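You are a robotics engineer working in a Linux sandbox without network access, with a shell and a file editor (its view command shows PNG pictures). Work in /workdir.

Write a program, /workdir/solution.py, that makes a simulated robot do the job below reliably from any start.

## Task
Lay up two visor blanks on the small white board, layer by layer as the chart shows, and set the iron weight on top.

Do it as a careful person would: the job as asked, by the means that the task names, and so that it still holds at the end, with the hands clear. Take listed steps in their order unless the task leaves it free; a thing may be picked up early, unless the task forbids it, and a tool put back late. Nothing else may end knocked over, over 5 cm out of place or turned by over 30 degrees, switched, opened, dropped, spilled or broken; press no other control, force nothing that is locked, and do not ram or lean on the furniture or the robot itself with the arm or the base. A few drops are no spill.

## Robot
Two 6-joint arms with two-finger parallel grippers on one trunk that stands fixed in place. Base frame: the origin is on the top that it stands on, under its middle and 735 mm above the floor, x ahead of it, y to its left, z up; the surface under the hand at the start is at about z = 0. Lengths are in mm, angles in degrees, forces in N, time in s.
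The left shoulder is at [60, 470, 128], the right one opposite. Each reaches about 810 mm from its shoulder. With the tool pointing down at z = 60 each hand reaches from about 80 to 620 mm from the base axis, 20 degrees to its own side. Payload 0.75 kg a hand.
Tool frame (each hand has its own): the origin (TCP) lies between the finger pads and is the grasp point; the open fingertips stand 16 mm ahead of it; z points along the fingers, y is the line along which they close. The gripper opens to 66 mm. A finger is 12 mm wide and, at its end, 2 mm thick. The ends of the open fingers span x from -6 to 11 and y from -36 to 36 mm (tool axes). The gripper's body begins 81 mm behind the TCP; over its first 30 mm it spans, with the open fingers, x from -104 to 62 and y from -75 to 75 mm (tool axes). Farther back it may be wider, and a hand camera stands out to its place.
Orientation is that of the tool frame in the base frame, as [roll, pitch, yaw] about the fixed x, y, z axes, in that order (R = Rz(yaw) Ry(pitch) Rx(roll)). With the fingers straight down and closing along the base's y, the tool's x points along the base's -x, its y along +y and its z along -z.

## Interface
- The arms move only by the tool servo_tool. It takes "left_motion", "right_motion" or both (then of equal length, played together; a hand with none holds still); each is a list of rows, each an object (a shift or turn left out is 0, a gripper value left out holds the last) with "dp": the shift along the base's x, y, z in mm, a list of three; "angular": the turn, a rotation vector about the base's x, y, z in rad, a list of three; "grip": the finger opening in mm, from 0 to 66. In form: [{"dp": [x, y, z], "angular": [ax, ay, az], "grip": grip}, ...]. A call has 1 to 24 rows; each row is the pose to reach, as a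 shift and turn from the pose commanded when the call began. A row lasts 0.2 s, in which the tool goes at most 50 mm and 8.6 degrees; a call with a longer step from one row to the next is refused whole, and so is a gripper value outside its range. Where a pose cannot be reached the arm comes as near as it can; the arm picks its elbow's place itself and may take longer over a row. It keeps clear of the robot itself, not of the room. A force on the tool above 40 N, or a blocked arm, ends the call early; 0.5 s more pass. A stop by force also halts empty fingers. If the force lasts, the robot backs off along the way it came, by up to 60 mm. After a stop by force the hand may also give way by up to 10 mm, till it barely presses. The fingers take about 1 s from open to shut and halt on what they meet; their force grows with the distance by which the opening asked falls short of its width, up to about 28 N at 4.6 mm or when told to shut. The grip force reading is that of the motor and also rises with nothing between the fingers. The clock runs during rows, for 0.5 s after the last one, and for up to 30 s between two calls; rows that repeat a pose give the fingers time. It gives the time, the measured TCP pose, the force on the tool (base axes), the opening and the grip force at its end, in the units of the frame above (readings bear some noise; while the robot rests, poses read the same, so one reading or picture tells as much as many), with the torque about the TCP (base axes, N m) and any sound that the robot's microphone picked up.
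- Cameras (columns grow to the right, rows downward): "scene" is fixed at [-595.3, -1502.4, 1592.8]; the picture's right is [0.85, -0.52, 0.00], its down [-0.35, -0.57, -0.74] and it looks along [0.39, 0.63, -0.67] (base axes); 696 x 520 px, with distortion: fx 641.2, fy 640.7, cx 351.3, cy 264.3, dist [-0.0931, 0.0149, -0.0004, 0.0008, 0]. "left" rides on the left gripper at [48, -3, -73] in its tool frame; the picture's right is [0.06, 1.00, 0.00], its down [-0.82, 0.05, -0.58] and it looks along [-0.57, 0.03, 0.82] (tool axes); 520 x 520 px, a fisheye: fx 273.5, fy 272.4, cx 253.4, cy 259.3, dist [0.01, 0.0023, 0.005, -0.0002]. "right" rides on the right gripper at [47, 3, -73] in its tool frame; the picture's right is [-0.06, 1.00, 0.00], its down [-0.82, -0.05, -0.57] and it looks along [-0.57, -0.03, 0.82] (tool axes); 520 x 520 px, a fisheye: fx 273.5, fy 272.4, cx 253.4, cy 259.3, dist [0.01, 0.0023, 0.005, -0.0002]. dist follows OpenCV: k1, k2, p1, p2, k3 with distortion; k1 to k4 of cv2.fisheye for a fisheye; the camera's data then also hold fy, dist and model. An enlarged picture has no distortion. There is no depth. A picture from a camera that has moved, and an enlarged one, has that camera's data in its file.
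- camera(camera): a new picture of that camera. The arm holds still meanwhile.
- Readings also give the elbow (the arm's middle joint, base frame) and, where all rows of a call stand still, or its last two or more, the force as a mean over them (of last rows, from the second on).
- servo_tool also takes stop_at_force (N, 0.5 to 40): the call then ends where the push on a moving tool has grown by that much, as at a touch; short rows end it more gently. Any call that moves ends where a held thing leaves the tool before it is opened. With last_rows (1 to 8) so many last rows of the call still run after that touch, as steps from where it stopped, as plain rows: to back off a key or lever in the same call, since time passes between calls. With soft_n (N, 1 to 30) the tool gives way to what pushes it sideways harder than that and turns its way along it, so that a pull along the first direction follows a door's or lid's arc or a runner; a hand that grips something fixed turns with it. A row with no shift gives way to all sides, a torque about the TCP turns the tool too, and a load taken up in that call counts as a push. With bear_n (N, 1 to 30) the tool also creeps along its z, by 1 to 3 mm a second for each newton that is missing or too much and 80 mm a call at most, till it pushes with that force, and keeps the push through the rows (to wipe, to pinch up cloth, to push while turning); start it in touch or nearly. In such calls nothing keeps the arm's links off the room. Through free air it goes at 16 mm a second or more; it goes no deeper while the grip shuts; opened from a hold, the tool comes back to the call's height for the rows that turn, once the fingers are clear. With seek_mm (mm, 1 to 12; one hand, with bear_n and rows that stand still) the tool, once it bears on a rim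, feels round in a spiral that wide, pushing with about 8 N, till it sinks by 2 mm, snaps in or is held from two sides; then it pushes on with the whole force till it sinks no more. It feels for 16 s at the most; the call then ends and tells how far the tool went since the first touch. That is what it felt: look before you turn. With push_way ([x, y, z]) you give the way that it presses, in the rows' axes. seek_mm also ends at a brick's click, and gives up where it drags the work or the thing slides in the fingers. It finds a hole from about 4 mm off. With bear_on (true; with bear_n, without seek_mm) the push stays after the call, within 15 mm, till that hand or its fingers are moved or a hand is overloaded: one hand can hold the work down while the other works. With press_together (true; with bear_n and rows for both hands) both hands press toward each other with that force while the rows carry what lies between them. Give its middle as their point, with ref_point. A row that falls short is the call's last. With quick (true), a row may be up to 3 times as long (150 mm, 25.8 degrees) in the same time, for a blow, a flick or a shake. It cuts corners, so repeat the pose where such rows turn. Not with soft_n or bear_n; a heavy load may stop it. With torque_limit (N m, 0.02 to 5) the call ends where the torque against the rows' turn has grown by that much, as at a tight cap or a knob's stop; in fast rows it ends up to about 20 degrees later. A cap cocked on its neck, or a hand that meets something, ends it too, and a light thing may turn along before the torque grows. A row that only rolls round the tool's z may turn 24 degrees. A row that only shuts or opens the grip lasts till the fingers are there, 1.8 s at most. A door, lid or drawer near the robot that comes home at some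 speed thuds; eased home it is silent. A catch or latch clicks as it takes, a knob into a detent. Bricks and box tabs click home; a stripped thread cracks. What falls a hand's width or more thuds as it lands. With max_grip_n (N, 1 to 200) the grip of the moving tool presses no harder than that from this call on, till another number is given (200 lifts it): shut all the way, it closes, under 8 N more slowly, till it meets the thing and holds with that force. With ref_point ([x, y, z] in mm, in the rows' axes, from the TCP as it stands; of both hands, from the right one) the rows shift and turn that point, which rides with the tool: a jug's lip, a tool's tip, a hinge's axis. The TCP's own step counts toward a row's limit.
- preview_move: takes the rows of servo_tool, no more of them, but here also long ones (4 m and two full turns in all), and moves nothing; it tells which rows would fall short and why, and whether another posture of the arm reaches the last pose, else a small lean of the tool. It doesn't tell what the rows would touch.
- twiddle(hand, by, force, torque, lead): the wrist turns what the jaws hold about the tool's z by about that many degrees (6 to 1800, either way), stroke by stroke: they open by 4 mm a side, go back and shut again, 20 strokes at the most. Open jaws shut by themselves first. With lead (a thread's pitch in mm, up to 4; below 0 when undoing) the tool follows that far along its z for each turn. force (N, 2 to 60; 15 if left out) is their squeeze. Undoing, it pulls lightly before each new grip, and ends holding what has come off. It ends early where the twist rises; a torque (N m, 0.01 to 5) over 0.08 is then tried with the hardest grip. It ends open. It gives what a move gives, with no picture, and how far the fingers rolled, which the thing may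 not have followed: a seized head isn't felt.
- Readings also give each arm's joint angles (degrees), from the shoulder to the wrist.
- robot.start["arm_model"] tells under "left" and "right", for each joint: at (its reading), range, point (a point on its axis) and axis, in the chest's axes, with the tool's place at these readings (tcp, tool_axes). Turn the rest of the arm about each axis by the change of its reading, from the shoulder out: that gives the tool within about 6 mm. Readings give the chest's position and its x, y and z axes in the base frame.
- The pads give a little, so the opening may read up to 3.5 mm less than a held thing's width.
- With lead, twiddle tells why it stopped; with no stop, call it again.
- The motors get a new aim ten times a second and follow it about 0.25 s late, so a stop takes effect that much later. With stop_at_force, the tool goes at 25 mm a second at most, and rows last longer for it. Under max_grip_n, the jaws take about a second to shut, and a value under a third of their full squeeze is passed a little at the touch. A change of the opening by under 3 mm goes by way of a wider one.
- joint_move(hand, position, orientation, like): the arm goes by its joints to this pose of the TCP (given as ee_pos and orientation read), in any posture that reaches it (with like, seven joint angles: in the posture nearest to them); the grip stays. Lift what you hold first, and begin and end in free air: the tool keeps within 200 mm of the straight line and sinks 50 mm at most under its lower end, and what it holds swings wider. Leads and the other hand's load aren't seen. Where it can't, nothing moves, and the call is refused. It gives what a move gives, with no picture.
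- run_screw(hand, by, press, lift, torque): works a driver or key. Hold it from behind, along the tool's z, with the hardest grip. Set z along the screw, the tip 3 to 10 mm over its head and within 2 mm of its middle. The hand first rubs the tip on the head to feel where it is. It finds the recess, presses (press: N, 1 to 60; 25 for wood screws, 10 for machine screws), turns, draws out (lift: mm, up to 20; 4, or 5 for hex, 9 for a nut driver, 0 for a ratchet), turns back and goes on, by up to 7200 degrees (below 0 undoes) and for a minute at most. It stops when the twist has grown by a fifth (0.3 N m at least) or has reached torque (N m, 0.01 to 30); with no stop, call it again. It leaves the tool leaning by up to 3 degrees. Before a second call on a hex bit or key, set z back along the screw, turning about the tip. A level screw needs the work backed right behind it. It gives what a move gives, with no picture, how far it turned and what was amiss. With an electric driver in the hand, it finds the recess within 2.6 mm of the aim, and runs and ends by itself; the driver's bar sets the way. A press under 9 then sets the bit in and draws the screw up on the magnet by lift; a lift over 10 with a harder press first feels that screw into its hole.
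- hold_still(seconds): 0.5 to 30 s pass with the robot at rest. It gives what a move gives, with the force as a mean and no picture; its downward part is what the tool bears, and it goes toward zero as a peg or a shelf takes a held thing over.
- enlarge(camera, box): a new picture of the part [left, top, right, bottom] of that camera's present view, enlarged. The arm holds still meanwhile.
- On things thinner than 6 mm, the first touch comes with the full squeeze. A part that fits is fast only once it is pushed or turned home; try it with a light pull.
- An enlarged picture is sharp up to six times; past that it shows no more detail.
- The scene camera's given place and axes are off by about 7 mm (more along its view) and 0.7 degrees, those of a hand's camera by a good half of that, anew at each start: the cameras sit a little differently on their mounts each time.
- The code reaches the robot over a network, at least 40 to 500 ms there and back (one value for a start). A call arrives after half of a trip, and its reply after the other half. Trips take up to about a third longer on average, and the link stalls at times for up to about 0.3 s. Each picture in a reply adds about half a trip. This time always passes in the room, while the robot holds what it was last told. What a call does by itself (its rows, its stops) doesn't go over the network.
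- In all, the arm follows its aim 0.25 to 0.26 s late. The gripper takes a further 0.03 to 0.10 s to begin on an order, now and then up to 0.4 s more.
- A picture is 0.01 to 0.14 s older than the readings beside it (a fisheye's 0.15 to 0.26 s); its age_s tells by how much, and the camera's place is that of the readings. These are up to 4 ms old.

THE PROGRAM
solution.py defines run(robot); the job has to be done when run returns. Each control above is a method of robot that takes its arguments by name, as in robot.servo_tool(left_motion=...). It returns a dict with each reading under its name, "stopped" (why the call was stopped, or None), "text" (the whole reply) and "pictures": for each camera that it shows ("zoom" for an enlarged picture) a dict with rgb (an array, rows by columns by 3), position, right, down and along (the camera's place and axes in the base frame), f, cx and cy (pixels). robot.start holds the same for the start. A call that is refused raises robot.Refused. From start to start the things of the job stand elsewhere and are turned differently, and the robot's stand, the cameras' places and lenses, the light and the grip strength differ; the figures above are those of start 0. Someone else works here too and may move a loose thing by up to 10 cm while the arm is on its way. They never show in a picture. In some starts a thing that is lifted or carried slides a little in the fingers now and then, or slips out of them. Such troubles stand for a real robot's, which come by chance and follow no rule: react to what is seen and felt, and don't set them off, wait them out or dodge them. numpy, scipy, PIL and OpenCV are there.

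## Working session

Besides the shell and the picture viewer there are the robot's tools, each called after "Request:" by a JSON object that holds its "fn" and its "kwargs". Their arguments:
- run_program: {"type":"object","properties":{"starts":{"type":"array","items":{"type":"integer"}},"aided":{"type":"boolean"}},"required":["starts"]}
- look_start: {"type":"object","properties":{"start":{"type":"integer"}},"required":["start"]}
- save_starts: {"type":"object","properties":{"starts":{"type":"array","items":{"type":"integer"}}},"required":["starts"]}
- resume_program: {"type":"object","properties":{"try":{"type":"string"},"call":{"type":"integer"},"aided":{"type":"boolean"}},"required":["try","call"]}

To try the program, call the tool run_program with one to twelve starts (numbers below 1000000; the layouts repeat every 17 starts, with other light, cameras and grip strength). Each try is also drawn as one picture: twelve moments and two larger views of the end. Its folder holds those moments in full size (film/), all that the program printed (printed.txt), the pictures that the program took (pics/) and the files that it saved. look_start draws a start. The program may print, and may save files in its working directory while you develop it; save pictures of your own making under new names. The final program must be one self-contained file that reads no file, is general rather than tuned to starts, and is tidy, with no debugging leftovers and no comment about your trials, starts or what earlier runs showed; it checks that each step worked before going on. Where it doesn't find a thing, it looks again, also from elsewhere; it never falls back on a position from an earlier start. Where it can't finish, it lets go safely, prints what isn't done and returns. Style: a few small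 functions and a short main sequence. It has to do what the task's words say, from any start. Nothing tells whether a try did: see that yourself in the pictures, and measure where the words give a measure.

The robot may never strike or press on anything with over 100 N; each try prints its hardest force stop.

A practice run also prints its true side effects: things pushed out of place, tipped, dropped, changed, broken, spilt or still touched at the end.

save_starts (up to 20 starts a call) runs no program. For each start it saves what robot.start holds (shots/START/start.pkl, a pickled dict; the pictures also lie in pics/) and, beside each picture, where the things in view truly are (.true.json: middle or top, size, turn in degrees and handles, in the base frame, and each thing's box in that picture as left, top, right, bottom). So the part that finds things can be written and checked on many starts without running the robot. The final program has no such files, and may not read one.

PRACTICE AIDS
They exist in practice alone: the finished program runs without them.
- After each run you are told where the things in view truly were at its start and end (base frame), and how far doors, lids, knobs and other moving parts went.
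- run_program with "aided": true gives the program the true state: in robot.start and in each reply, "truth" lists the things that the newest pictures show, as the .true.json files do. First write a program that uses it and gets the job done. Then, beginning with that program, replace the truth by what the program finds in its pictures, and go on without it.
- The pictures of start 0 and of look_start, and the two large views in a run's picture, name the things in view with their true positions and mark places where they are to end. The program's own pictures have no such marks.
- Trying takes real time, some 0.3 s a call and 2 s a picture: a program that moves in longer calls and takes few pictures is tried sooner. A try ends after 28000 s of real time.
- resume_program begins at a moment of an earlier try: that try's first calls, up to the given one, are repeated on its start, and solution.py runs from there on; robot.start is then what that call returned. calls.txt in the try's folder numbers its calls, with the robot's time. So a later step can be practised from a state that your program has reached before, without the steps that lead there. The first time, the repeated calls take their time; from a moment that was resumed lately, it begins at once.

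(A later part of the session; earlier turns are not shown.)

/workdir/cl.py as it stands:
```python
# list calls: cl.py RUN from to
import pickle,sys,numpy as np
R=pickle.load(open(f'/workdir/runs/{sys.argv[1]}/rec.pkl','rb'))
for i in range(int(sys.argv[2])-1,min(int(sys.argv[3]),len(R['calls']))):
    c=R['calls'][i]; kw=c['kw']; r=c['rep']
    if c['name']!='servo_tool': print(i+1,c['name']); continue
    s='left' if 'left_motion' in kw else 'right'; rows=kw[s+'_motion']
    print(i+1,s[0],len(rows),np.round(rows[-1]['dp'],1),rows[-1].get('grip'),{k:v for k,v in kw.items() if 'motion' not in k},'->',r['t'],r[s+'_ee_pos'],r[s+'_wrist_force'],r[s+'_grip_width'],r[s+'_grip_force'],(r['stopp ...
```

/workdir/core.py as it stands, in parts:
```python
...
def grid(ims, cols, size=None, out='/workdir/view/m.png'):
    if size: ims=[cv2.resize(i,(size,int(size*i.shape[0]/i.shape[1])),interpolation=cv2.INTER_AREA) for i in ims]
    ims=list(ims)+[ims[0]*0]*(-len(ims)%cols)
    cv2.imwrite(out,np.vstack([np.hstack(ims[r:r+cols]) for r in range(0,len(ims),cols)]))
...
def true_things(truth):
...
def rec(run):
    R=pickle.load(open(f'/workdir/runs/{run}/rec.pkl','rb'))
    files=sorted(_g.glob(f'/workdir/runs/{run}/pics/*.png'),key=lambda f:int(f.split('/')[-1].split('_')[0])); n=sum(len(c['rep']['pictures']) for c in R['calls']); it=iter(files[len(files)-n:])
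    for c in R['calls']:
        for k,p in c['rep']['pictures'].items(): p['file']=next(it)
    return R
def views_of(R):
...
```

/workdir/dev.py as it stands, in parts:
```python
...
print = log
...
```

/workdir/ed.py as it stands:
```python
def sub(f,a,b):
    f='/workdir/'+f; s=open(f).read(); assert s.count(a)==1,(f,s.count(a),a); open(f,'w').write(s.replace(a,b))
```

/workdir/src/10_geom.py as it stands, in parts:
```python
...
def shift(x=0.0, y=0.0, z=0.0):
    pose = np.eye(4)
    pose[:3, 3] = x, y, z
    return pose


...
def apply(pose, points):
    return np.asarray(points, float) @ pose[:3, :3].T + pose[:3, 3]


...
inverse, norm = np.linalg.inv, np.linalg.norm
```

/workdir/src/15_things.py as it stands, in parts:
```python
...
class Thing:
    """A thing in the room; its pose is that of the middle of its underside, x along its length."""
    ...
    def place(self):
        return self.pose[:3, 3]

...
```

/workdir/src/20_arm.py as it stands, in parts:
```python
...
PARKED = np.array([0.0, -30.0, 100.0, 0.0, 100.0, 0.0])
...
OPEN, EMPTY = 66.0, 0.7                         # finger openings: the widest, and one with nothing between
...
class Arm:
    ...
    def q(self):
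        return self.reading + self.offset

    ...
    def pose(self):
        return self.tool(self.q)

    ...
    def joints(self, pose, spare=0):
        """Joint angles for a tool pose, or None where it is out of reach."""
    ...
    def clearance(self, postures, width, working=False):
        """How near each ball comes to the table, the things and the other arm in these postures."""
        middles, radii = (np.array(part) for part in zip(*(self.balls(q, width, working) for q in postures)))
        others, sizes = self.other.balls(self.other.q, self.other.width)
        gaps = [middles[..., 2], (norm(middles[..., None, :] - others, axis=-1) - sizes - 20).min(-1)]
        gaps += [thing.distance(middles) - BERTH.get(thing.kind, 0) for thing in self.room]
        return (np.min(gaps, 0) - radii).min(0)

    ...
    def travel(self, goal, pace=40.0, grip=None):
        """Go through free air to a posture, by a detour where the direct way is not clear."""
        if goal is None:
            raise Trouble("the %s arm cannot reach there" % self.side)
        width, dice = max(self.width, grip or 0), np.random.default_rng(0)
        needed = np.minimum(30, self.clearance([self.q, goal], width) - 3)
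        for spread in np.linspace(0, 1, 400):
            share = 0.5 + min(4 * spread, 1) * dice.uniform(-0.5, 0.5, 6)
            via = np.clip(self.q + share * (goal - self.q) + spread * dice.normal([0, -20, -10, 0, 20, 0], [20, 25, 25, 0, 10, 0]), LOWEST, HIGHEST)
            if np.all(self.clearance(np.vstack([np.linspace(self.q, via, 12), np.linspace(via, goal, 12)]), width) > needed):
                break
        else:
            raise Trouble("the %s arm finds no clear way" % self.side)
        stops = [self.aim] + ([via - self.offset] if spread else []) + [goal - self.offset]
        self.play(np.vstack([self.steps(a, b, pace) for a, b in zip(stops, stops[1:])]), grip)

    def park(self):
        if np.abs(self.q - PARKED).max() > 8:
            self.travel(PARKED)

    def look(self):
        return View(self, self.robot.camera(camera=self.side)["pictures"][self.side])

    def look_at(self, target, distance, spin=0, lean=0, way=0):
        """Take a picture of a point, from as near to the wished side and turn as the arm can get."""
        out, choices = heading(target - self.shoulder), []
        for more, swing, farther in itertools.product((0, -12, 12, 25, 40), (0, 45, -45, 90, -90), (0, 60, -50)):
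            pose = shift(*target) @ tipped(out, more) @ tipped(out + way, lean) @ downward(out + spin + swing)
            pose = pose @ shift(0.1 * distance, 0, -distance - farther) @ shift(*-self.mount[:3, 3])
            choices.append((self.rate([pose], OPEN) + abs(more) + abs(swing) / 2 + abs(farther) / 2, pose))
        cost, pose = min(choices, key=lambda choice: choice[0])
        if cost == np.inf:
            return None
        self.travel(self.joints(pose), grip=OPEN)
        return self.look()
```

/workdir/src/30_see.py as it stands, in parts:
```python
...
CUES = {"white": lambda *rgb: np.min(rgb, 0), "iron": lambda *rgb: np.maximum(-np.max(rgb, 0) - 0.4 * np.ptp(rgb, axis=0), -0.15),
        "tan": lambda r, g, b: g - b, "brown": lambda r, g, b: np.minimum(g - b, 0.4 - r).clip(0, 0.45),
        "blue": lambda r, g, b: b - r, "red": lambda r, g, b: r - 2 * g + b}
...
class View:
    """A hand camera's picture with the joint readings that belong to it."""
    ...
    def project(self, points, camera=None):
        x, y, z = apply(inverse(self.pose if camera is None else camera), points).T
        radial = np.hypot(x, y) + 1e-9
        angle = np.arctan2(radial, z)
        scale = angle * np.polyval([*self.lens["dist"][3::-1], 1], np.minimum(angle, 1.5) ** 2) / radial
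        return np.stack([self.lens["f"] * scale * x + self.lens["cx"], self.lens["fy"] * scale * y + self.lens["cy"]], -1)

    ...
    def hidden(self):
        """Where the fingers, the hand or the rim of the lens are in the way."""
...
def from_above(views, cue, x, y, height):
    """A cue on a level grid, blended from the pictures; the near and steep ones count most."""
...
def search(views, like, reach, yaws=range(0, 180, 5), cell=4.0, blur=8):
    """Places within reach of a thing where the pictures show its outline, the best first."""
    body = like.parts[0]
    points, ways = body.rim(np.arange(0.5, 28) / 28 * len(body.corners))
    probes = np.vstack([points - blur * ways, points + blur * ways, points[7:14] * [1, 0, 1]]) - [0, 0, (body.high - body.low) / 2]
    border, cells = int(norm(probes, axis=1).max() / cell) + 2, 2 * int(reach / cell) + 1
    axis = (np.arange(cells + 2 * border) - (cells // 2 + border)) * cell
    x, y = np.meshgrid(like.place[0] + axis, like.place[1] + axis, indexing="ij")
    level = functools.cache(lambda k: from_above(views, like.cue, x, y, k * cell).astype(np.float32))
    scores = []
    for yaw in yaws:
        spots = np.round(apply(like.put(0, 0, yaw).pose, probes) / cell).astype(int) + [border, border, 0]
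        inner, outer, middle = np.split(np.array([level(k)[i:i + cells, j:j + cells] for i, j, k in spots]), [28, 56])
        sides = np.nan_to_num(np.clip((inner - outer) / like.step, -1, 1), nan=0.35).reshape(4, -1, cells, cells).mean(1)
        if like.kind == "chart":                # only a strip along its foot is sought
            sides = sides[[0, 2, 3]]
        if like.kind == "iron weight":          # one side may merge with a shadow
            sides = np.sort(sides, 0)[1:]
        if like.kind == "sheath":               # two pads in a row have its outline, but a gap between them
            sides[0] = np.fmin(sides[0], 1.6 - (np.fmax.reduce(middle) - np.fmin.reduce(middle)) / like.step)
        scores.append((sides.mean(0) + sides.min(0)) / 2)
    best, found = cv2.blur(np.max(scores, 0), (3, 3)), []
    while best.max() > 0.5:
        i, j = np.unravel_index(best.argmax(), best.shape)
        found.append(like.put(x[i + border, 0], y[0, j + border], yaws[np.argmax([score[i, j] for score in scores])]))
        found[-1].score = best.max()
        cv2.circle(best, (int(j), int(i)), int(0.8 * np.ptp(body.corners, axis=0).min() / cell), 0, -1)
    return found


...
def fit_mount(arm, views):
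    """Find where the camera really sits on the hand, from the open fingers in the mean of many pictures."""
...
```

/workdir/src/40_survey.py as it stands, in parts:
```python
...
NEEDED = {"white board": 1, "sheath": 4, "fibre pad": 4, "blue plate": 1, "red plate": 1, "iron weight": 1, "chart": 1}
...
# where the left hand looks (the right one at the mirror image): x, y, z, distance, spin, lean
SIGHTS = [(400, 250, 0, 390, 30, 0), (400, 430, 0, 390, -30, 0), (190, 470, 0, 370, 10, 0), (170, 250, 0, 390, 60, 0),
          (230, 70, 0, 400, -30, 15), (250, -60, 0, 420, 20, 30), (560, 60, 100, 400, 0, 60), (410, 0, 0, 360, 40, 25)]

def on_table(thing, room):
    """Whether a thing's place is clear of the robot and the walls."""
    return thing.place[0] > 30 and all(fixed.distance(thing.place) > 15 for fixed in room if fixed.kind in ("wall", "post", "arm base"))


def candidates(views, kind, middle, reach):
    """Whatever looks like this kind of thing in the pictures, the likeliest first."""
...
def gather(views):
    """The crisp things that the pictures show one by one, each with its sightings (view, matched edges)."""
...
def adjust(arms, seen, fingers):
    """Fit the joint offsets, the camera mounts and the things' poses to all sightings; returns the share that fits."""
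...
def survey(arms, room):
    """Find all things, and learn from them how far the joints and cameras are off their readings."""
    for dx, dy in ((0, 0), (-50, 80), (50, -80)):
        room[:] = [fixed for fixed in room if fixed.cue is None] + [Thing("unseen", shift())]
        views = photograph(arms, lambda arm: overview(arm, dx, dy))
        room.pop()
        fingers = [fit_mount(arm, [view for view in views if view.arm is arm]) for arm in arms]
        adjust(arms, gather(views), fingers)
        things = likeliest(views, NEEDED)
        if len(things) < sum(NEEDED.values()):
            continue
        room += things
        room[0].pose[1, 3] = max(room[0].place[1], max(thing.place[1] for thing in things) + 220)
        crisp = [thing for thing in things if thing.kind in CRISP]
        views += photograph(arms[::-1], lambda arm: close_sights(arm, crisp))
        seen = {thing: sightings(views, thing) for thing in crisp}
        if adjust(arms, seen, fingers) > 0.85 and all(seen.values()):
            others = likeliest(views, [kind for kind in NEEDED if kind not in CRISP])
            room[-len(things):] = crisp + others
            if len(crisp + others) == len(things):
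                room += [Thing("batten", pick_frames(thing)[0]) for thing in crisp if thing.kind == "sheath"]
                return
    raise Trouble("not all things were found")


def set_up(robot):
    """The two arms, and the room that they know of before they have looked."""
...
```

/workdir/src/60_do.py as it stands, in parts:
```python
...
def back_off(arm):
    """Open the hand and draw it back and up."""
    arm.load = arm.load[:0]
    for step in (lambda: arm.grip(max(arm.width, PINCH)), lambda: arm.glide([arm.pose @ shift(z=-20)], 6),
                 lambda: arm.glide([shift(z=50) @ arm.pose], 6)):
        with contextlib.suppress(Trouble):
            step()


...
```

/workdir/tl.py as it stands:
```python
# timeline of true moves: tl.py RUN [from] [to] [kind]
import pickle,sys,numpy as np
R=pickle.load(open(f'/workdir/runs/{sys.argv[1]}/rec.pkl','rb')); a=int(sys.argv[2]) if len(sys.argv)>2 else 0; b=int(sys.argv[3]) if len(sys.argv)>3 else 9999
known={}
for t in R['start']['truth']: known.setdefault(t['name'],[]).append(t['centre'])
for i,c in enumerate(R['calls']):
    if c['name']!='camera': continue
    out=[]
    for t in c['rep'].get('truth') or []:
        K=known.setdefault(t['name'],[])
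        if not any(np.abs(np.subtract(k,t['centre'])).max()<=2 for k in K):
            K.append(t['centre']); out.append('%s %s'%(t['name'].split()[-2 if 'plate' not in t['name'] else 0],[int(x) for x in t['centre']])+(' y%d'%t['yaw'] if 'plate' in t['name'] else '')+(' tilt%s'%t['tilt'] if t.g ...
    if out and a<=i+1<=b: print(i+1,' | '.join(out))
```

```bash
cd /workdir; cat > t24.py <<'E'
exec(open('/workdir/core.py').read())
import sys,time
R=rec(sys.argv[1]); arms,room,V=views_of(R); V=V[:16]; T=true_things(R['start']['truth'])
fingers=[fit_mount(a,[v for v in V if v.arm is a]) for a in arms]
print(adjust(arms,gather(V),fingers),[a.offset for a in arms])
for k in NEEDED:
    c=search(V,Thing(k,shift(350,0,5*(k=='sheath'))),620,[0] if k=='iron weight' else range(0,180,5)) if k!='chart' else candidates(V,k,(350,0),620)
    print(k,[(t.place[:2].round().tolist(),round(float(getattr(t,'score',0)),2),on_table(t,room)) for t in c[:6]])
x,y=np.meshgrid(np.arange(750,-100,-2.),np.arange(700,-700,-2.),indexing='ij')
ims=[]
for ch in range(3):
    CUES['c%d'%ch]=lambda *rgb,ch=ch: rgb[ch]
    ims.append(np.nan_to_num(np.exp(from_above(V,'c%d'%ch,x,y,3))*90).clip(0,255).astype(np.uint8))
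cv2.imwrite('/workdir/view/m.png',np.dstack(ims[::-1]))
E
python3 t24.py 028_start23; python3 cl.py 028_start23 36 44
```

```text
0.9715504978662873 [array([ 0.03,  0.75, -0.32, -0.99,  1.96, -3.18]), array([ 0.05,  0.07,  0.01, -3.7 ,  0.82,  1.98])]
white board [([178.0, 56.0], 0.73, True)]
sheath [([250.0, 248.0], 0.96, True), ([390.0, 252.0], 0.94, True), ([386.0, 420.0], 0.93, True), ([246.0, 416.0], 0.89, True)]
fibre pad [([410.0, -184.0], 0.89, True), ([422.0, 116.0], 0.87, True), ([438.0, -92.0], 0.85, True), ([426.0, 24.0], 0.77, True)]
blue plate []
red plate [([458.0, -388.0], 0.97, True)]
iron weight [([314.0, -364.0], 0.97, True), ([-14.0, 0.0], 0.9, np.False_), ([-30.0, -424.0], 0.82, np.False_), ([-126.0, -96.0], 0.7, np.False_), ([134.0, -428.0], 0.7, False), ([-86.0, -60.0], 0.68, np.False_)]
chart [([490.0, 110.0], 0.0, True), ([480.0, -79.0], 0.0, True), ([490.0, 156.0], 0.0, True), ([465.0, -125.0], 0.0, True), ([530.0, 152.0], 0.0, True), ([576.0, 188.0], 0.0, True)]
36 r 12 [ -6.8 153.5  -5.6] 66.0 {} -> 69.7 [338.7, -88.8, 258.5] [-5.5, -8.7, -6.5] 66.0 0.0 
37 camera
38 r 18 [ -60.4 -384.2   58.5] None {} -> 74.1 [284.0, -469.8, 320.4] [7.3, -0.3, 6.4] 66.0 0.0 
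39 l 13 [  80.8 -153.8   -7.9] 66.0 {} -> 88.6 [358.8, 318.6, 312.0] [-7.0, 4.8, -7.6] 66.0 0.0 
40 camera
41 l 20 [-128.2  181.3  -24.7] 66.0 {} -> 93.7 [232.6, 498.4, 288.6] [4.4, -0.1, 5.9] 66.0 0.2 
42 camera
43 l 7 [-118.1   18.5   -1. ] 66.0 {} -> 96.0 [113.2, 516.9, 286.7] [1.0, 0.0, -6.1] 66.0 0.2 
44 camera
```

View /workdir/view/m.png

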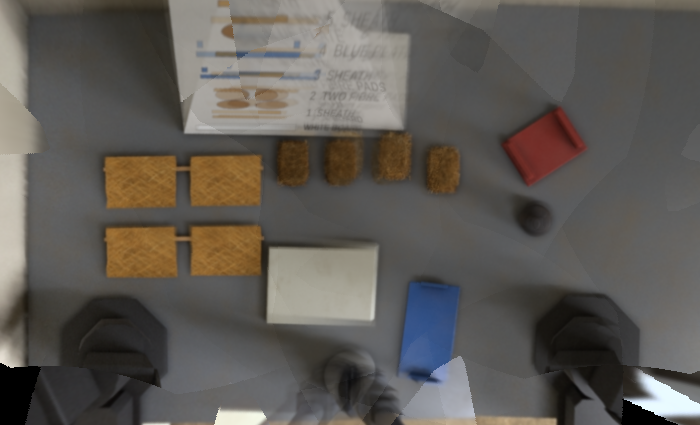

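```bash
cd /workdir; cat >> t24.py <<'E'
x,y=np.meshgrid(np.arange(220,-60,-1.),np.arange(-40,-280,-1.),indexing='ij')
ims=[]
for vs in [V]+[[v] for v in V]:
    im=from_above(vs,'blue',x,y,1)
    if np.isfinite(im).mean()>0.3: ims.append(cv2.applyColorMap((np.nan_to_num(im,nan=-1)*100+100).clip(0,255).astype(np.uint8),cv2.COLORMAP_JET)); print(len(vs),vs[0].pose[:3,3].round(),np.nanpercentile(im,[5,50,95]))
grid(ims,5)
E
python3 t24.py 028_start23 | tail -8
```

```text
1 [234. 209. 387.] [0.03 0.08 0.46]
1 [163. 189. 370.] [-0.05  0.06  0.66]
1 [188. 175. 336.] [-0.1   0.03  0.56]
1 [ 379. -292.  387.] [-0.05  0.03  0.99]
1 [ 155. -478.  371.] [-0.13 -0.03  0.94]
1 [ 193. -295.  390.] [-0.06  0.01  1.02]
1 [ 160. -192.  372.] [-0.05  0.03  1.04]
1 [ 186. -176.  332.] [-0.05  0.03  1.01]
```

View /workdir/view/m.png

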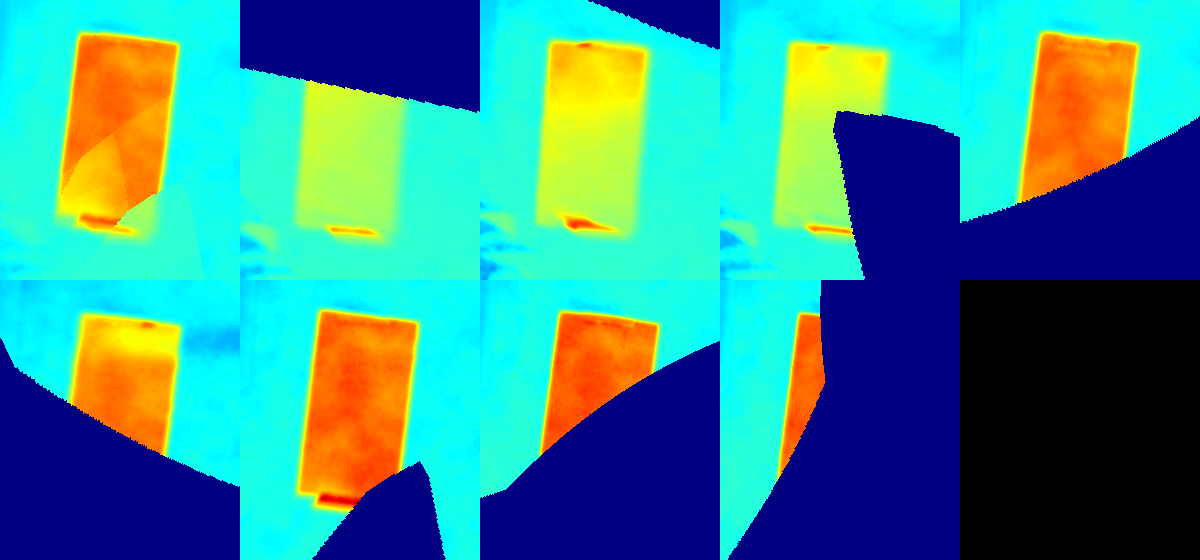

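```bash
cd /workdir; cat > t25.py <<'E'
exec(open('/workdir/core.py').read())
import sys,time
st=start(6)
class FR:
    start=st
    Refused=KeyError
def sim(sights,dx=0,dy=0,verbose=False):
    arms,room=set_up(FR); room.append(Thing('unseen',shift())); views=[]; fails=0
    for a in arms:
        a.reading=PARKED.copy(); a.aim=PARKED.copy()
        def play(aims,grip=None,a=a): a.aim=aims[-1].copy(); a.reading=aims[-1].copy()
        a.play=play; a.look=lambda a=a: View(a,st['pictures'][a.side])
    for a in arms:
        for s in sights(a,dx,dy):
            try:
                v=a.look_at(np.array(s[:3],float),*s[3:]); views.append(v)
                if verbose and a.side=='left': print(s,None if v is None else (v.pose[:3,3].round(),a.q.round()))
            except Trouble as e: print('FAIL',a.side,s,a.q.round())
        a.park()
    return [v for v in views if v]
def coverage(views):
    x,y=np.meshgrid(np.arange(750,-100,-3.),np.arange(700,-700,-3.),indexing='ij'); P=np.stack([x,y,0*x],-1); best=0*x
    for v in views:
        px=v.project(P.reshape(-1,3)).astype(np.float32).reshape(*x.shape,2)
        ok=cv2.remap((1-v.hidden()).astype(np.float32),px,None,cv2.INTER_NEAREST,borderValue=0); ray=v.pose[:3,3]-P
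        best=np.maximum(best,ok*ray[...,2]/norm(ray,axis=-1))
    im=cv2.applyColorMap((255-np.degrees(np.arccos(best.clip(0,1)))*255/60).clip(0,255).astype(np.uint8),cv2.COLORMAP_JET)
    for s in range(17):
        for t in true_things(start(s)['truth']):
            if t.kind in('blue plate','red plate','iron weight','white board'):
                c=apply(t.pose,np.c_[t.parts[0].corners,0*t.parts[0].corners[:,0]]); cv2.polylines(im,[np.c_[(700-c[:,1])/3,(750-c[:,0])/3].astype(np.int32)],True,(255,255,255),1)
    return im
if __name__=='__main__':
    grid([coverage(sim(overview,dx,dy,dx==0)) for dx,dy in ((0,0),(-50,80),(50,-80))],2)
E
python3 t25.py
```

```text
(400, 250, 0, 390, -30, 0) (array([382., 285., 390.]), array([ 33.,  16.,  51.,   0., 113., -30.]))
(400, 430, 0, 390, 30, 0) (array([364., 415., 390.]), array([  5.,   1.,  72.,  -0., 107.,  29.]))
(190, 470, 0, 370, -10, 0) (array([154., 476., 370.]), array([ -0., -39., 110.,   0., 109., -10.]))
(170, 250, 0, 390, -60, 0) (array([192., 283., 390.]), array([ 65., -18.,  91.,   0., 107., -58.]))
(230, 70, 0, 400, 30, 15) (array([158., 188., 377.]), array([66., -8., 83.,  0., 90., 29.]))
(250, -60, 0, 420, -20, 30) (array([181., 175., 344.]), array([ 70., -11.,  93.,   0.,  68., -20.]))
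(560, 60, 100, 400, 0, 60) (array([310., 266., 338.]), array([ 39., -18., 103.,   1.,  47.,  -1.]))
(410, 0, 0, 360, -40, 25) (array([323., 156., 315.]), array([ 54.,   6.,  79.,  -0.,  70., -39.]))
FAIL left (120, 330, 0, 390, -60, 0) [-47. -60. 118.   0. 110. -11.]
FAIL left (180, 150, 0, 400, 30, 15) [-47. -60. 118.   0. 110. -11.]
FAIL left (200, 20, 0, 420, -20, 30) [-47. -60. 118.   0. 110. -11.]
```

View /workdir/view/m.png

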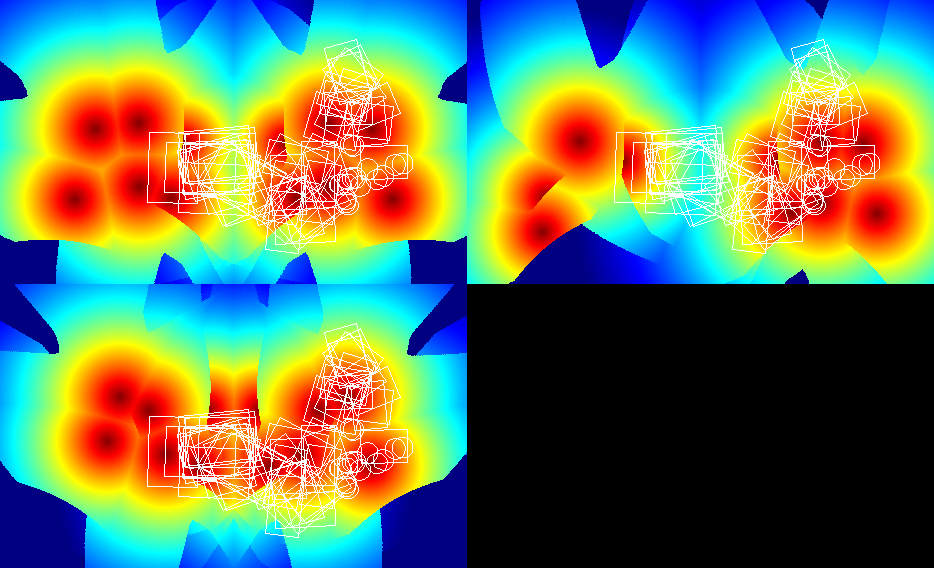

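```bash
cd /workdir; python3 - <<'E'
from ed import sub
sub('src/40_survey.py','''(170, 250, 0, 390, 60, 0),
          (230, 70,''','''(170, 250, 0, 390, 60, 0), (70, 200, 0, 380, 60, 0),
          (230, 70,''')
sub('src/40_survey.py','((0, 0), (-50, 80), (50, -80))','((0, 0), (-30, -50), (50, 30))')
sub('src/30_see.py','''        if like.kind == "iron weight":          # one side may merge with a shadow
''','''        if like.cue in ("iron", "blue", "red"):     # one side may be lost in shadow or glare
''')
sub('src/20_arm.py','''        needed = np.minimum(30, self.clearance([self.q, goal], width) - 3)
''','''        at_ends = self.clearance([self.q, goal], width)
''')
sub('src/20_arm.py','''            if np.all(self.clearance(np.vstack([np.linspace(self.q, via, 12), np.linspace(via, goal, 12)]), width) > needed):
''','''            way = np.vstack([np.linspace(self.q, via, 12), np.linspace(via, goal, 12)])
            if np.all(self.clearance(way, width) > np.minimum(30 - 18 * spread ** 2, at_ends - 3)):
''')
sub('src/20_arm.py','''        if cost == np.inf:
            return None
        self.travel(self.joints(pose), grip=OPEN)
        return self.look()''','''        with contextlib.suppress(Trouble):
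            self.travel(self.joints(pose) if cost < np.inf else None, grip=OPEN)
            return self.look()''')
sub('src/20_arm.py','''as the arm can get."""''','''as the arm can get, if at all."""''')
sub('t25.py','((0,0),(-50,80),(50,-80))','((0,0),(-30,-50),(50,30))')
sub('t25.py',"if verbose and a.side=='left':","if v is None or verbose and a.side=='left':")
E
python3 t25.py; cp view/m.png view/cov.png; python3 t24.py 028_start23 | grep -E "^(blue|red)"; sed -n '/LAYER 2/,$p' runs/028_start22/dev.txt | head -24 | cut -c1-150; python3 cl.py 028_start22 112 145 | cut -c1-150; python3 tl.py 028_start22 100
```

```text
(400, 250, 0, 390, -30, 0) (array([382., 285., 390.]), array([ 33.,  16.,  51.,   0., 113., -30.]))
(400, 430, 0, 390, 30, 0) (array([364., 415., 390.]), array([  5.,   1.,  72.,  -0., 107.,  29.]))
(190, 470, 0, 370, -10, 0) (array([154., 476., 370.]), array([ -0., -39., 110.,   0., 109., -10.]))
(170, 250, 0, 390, -60, 0) (array([192., 283., 390.]), array([ 65., -18.,  91.,   0., 107., -58.]))
(70, 200, 0, 380, -60, 0) (array([102., 220., 380.]), array([ 90., -14.,  89.,   0., 104., -58.]))
(230, 70, 0, 400, 30, 15) (array([158., 188., 377.]), array([66., -8., 83.,  0., 90., 29.]))
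(250, -60, 0, 420, -20, 30) (array([181., 175., 344.]), array([ 70., -11.,  93.,   0.,  68., -20.]))
(560, 60, 100, 400, 0, 60) (array([310., 266., 338.]), array([ 39., -18., 103.,   1.,  47.,  -1.]))
(410, 0, 0, 360, -40, 25) (array([323., 156., 315.]), array([ 54.,   6.,  79.,  -0.,  70., -39.]))
blue plate [([82.0, -152.0], 0.94, True), ([334.0, 108.0], 0.55, True), ([-6.0, -148.0], 0.52, np.False_)]
red plate [([454.0, -372.0], 0.99, True)]
LAYER 2
TAKE fibre pad right [426. -84.   0.] (0, 0, 2.0) 0 180 10
   fit 124 fibre pad 0.78 moved [-0.7 -0.8] 4.9 err fibre  [-3.7 -3.5 -0. ] 0.3
   down 129 tip [426.4 -82.7   3.8] w 65.8 [-1.7, -1.2, -4.6] 0.1 
   shut 130 tip [426.6 -81.2   8. ] w 1.3 [-0.9, -1.1, -2.8] 13.9 
   up 131 tip [424.3 -83.1  77.1] w 1.3 [-0.8, -0.9, -4.9] 14.4 
Trying again: the right hand holds nothing
   fit 138 fibre pad 0.58 moved [ 1.8 -1.7] 2.0 err fibre  [17.9  2.6 -7.4] 24.6
   SEEN [-98.8 -82.7 -24. ] 76.5 TRUE off goal [ 1.4 68.6 -6. ] yaw -0.3 tilt 0.0
TAKE fibre pad right [363.  -37.9  -0. ] (0, 0, 2.0) 0 0 -10
   fit 142 fibre pad 0.53 moved [-4.9  7. ] -4.3 err fibre  [23.  -4.3 -7.1] 20.3
   down 146 tip [368.4 -44.    1.7] w 65.8 [-8.4, -9.2, 0.5] 0.5 
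   shut 147 tip [371.4 -43.4   3. ] w 1.1 [-5.9, -7.8, 1.1] 9.9 
Trying again: the right hand holds nothing
   fit 154 fibre pad 0.81 moved [24.  -8.2] 20.3 err fibre  [ -1.4  -1.  -14. ] -3.9
   SEEN [-92.5 -62.7 -24. ] -87.6 TRUE off goal [ 1.4 68.6 -6. ] yaw -0.3 tilt 0.0
No way to move the fibre pad
   fit 157 fibre pad 0.81 moved [ 3. -2.] 3.0 err fibre  [ -4.9  -0.1 -14. ] -0.9
   SEEN [-90.7 -59.6 -24. ] -84.6 TRUE off goal [ 1.4 68.6 -6. ] yaw -0.3 tilt 0.0
No way to move the fibre pad
   fit 160 fibre pad 0.83 moved [-3.6  1.5] 1.1 err fibre  [ -1.   -0.2 -14. ] 0.2
   SEEN [-91.9 -63.3 -24. ] -83.5 TRUE off goal [ 1.4 68.6 -6. ] yaw -0.3 tilt 0.0
No way to move the fibre pad
   fit 163 fibre pad 0.78 moved [ 2.  -1.9] 0.1 err fibre  [ -3.6   0.8 -14. ] 0.3
112 r 1 [-0.1  1.9  4.8] None {} -> 264.0 [193.1, 20.3, 50.3] [-3.6, -11.4, -0.8] 4.6 9.9 
113 r 1 [-3.1  0.6 -1.4] None {} -> 264.7 [192.5, 23.7, 50.7] [1.5, 4.8, 3.4] 4.6 9.5 
114 r 1 [ 1.1 -4.1  0.5] None {} -> 265.5 [191.3, 20.7, 48.3] [1.3, 2.5, 0.9] 4.6 9.9 
115 r 7 [0. 0. 0.] 66.0 {'max_grip_n': 200} -> 268.1 [191.3, 19.2, 45.9] [-1.1, -1.7, -0.2] 65.8 0.1 
116 r 9 [ 1.1  2.  98.5] None {} -> 270.5 [192.7, 20.1, 128.0] [-1.1, -1.6, -6.4] 65.8 0.2 
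117 r 7 [ 7.9 15.  54.9] 66.0 {} -> 272.5 [201.3, 37.4, 202.2] [-5.9, -19.5, -8.4] 65.8 0.1 
118 camera
119 r 24 [  83.2 -490.9  118.5] None {} -> 278.1 [288.2, -451.9, 324.9] [5.6, 1.0, 7.2] 65.8 0.0 
120 r 1 [-6.9 -6.3 -2.2] None {} -> 278.8 [280.5, -458.4, 323.0] [6.6, 0.6, 8.4] 65.8 0.1 
121 r 24 [ 163.2  283.3 -152.7] 66.0 {} -> 284.8 [437.5, -179.6, 167.6] [-9.0, -7.5, -3.0] 65.8 0.1 
122 r 8 [-22.5  94.5 -73.2] 66.0 {} -> 287.0 [415.9, -86.5, 92.8] [-9.0, -11.0, -1.3] 65.8 0.1 
123 r 5 [  0.7   2.6 -48.8] None {} -> 288.6 [418.7, -80.1, 49.2] [3.0, 2.4, 3.3] 65.8 0.1 
124 camera
125 r 8 [  4.6  -4.4 -28.3] 66.0 {} -> 290.9 [421.8, -83.8, 20.3] [1.8, 3.3, 3.3] 65.8 0.0 
126 r 1 [-2.   7.1  5.9] None {} -> 291.7 [419.3, -80.1, 21.0] [-8.5, -10.7, -0.5] 65.8 0.0 
127 r 1 [ 2.7 -3.3 12.2] None {} -> 292.5 [420.7, -81.8, 18.8] [9.3, 9.7, -0.5] 65.8 0.1 
128 r 1 [-1.2  0.4  2.7] None {} -> 293.3 [420.5, -83.5, 18.1] [10.3, 10.8, -1.3] 65.8 0.1 
129 r 1 [0.1 5.5 8. ] None {} -> 294.1 [419.7, -81.2, 23.0] [-1.7, -1.2, -4.6] 65.8 0.1 
130 r 7 [0. 0. 0.] 0.0 {'max_grip_n': 10} -> 300.2 [419.9, -79.4, 27.5] [-0.9, -1.1, -2.8] 1.3 13.9 
131 r 10 [-3.2 -4.6 73.9] None {} -> 302.8 [416.6, -81.2, 96.1] [-0.8, -0.9, -4.9] 1.3 14.4 
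132 r 24 [-56.6  48.1  -7.8] None {} -> 308.2 [362.5, -33.6, 104.6] [-5.2, -7.3, -2.6] 0.0 5.7 
133 r 4 [0. 0. 0.] 0.0 {} -> 309.6 [362.3, -33.2, 104.8] [-1.0, -2.7, -0.3] 0.0 6.8 
134 r 7 [0. 0. 0.] 22.0 {'max_grip_n': 200} -> 312.0 [361.7, -32.3, 105.1] [-3.2, -4.1, -2.4] 22.0 0.2 
135 r 4 [-3.  -2.4 30.7] None {} -> 313.4 [360.0, -35.4, 119.4] [-0.9, -1.0, -6.0] 22.0 0.0 
136 r 9 [-2.5 -2.7 49.1] None {} -> 315.8 [358.5, -35.3, 168.3] [-0.3, -0.7, -6.0] 22.0 0.0 
137 r 7 [ -1.  -18.6 -11.4] 66.0 {} -> 317.8 [357.1, -51.3, 163.6] [9.5, 12.7, 2.2] 65.8 0.0 
138 camera
139 r 19 [ -79.4 -405.6  139.8] None {} -> 322.3 [282.2, -459.2, 322.5] [7.2, 0.4, 5.8] 65.8 0.1 
140 r 22 [  89.9  425.1 -221.4] 66.0 {} -> 327.6 [366.7, -37.0, 97.7] [-11.5, -15.0, -3.6] 65.8 0.1 
141 r 5 [ -0.2   1.3 -49.1] None {} -> 329.1 [365.9, -34.1, 52.1] [1.8, 2.5, 3.8] 65.8 0.0 
142 camera
143 r 7 [ 11.5  -8.4 -25.9] 66.0 {} -> 331.3 [377.1, -41.1, 26.6] [3.3, 3.8, 3.6] 65.8 0.0 
144 r 2 [-7.1  2.7 -1.2] None {} -> 332.3 [372.4, -40.1, 24.3] [-4.3, -5.4, 2.4] 65.8 0.1 
145 r 1 [3.  1.6 4.6] None {} -> 333.1 [372.3, -40.3, 24.6] [-7.1, -9.3, 1.4] 65.8 0.4 
109 fibre [195, 19, 47]
118 fibre [191, 18, 25]
138 fibre [345, -42, 14]
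154 fibre [343, -36, 13]
```

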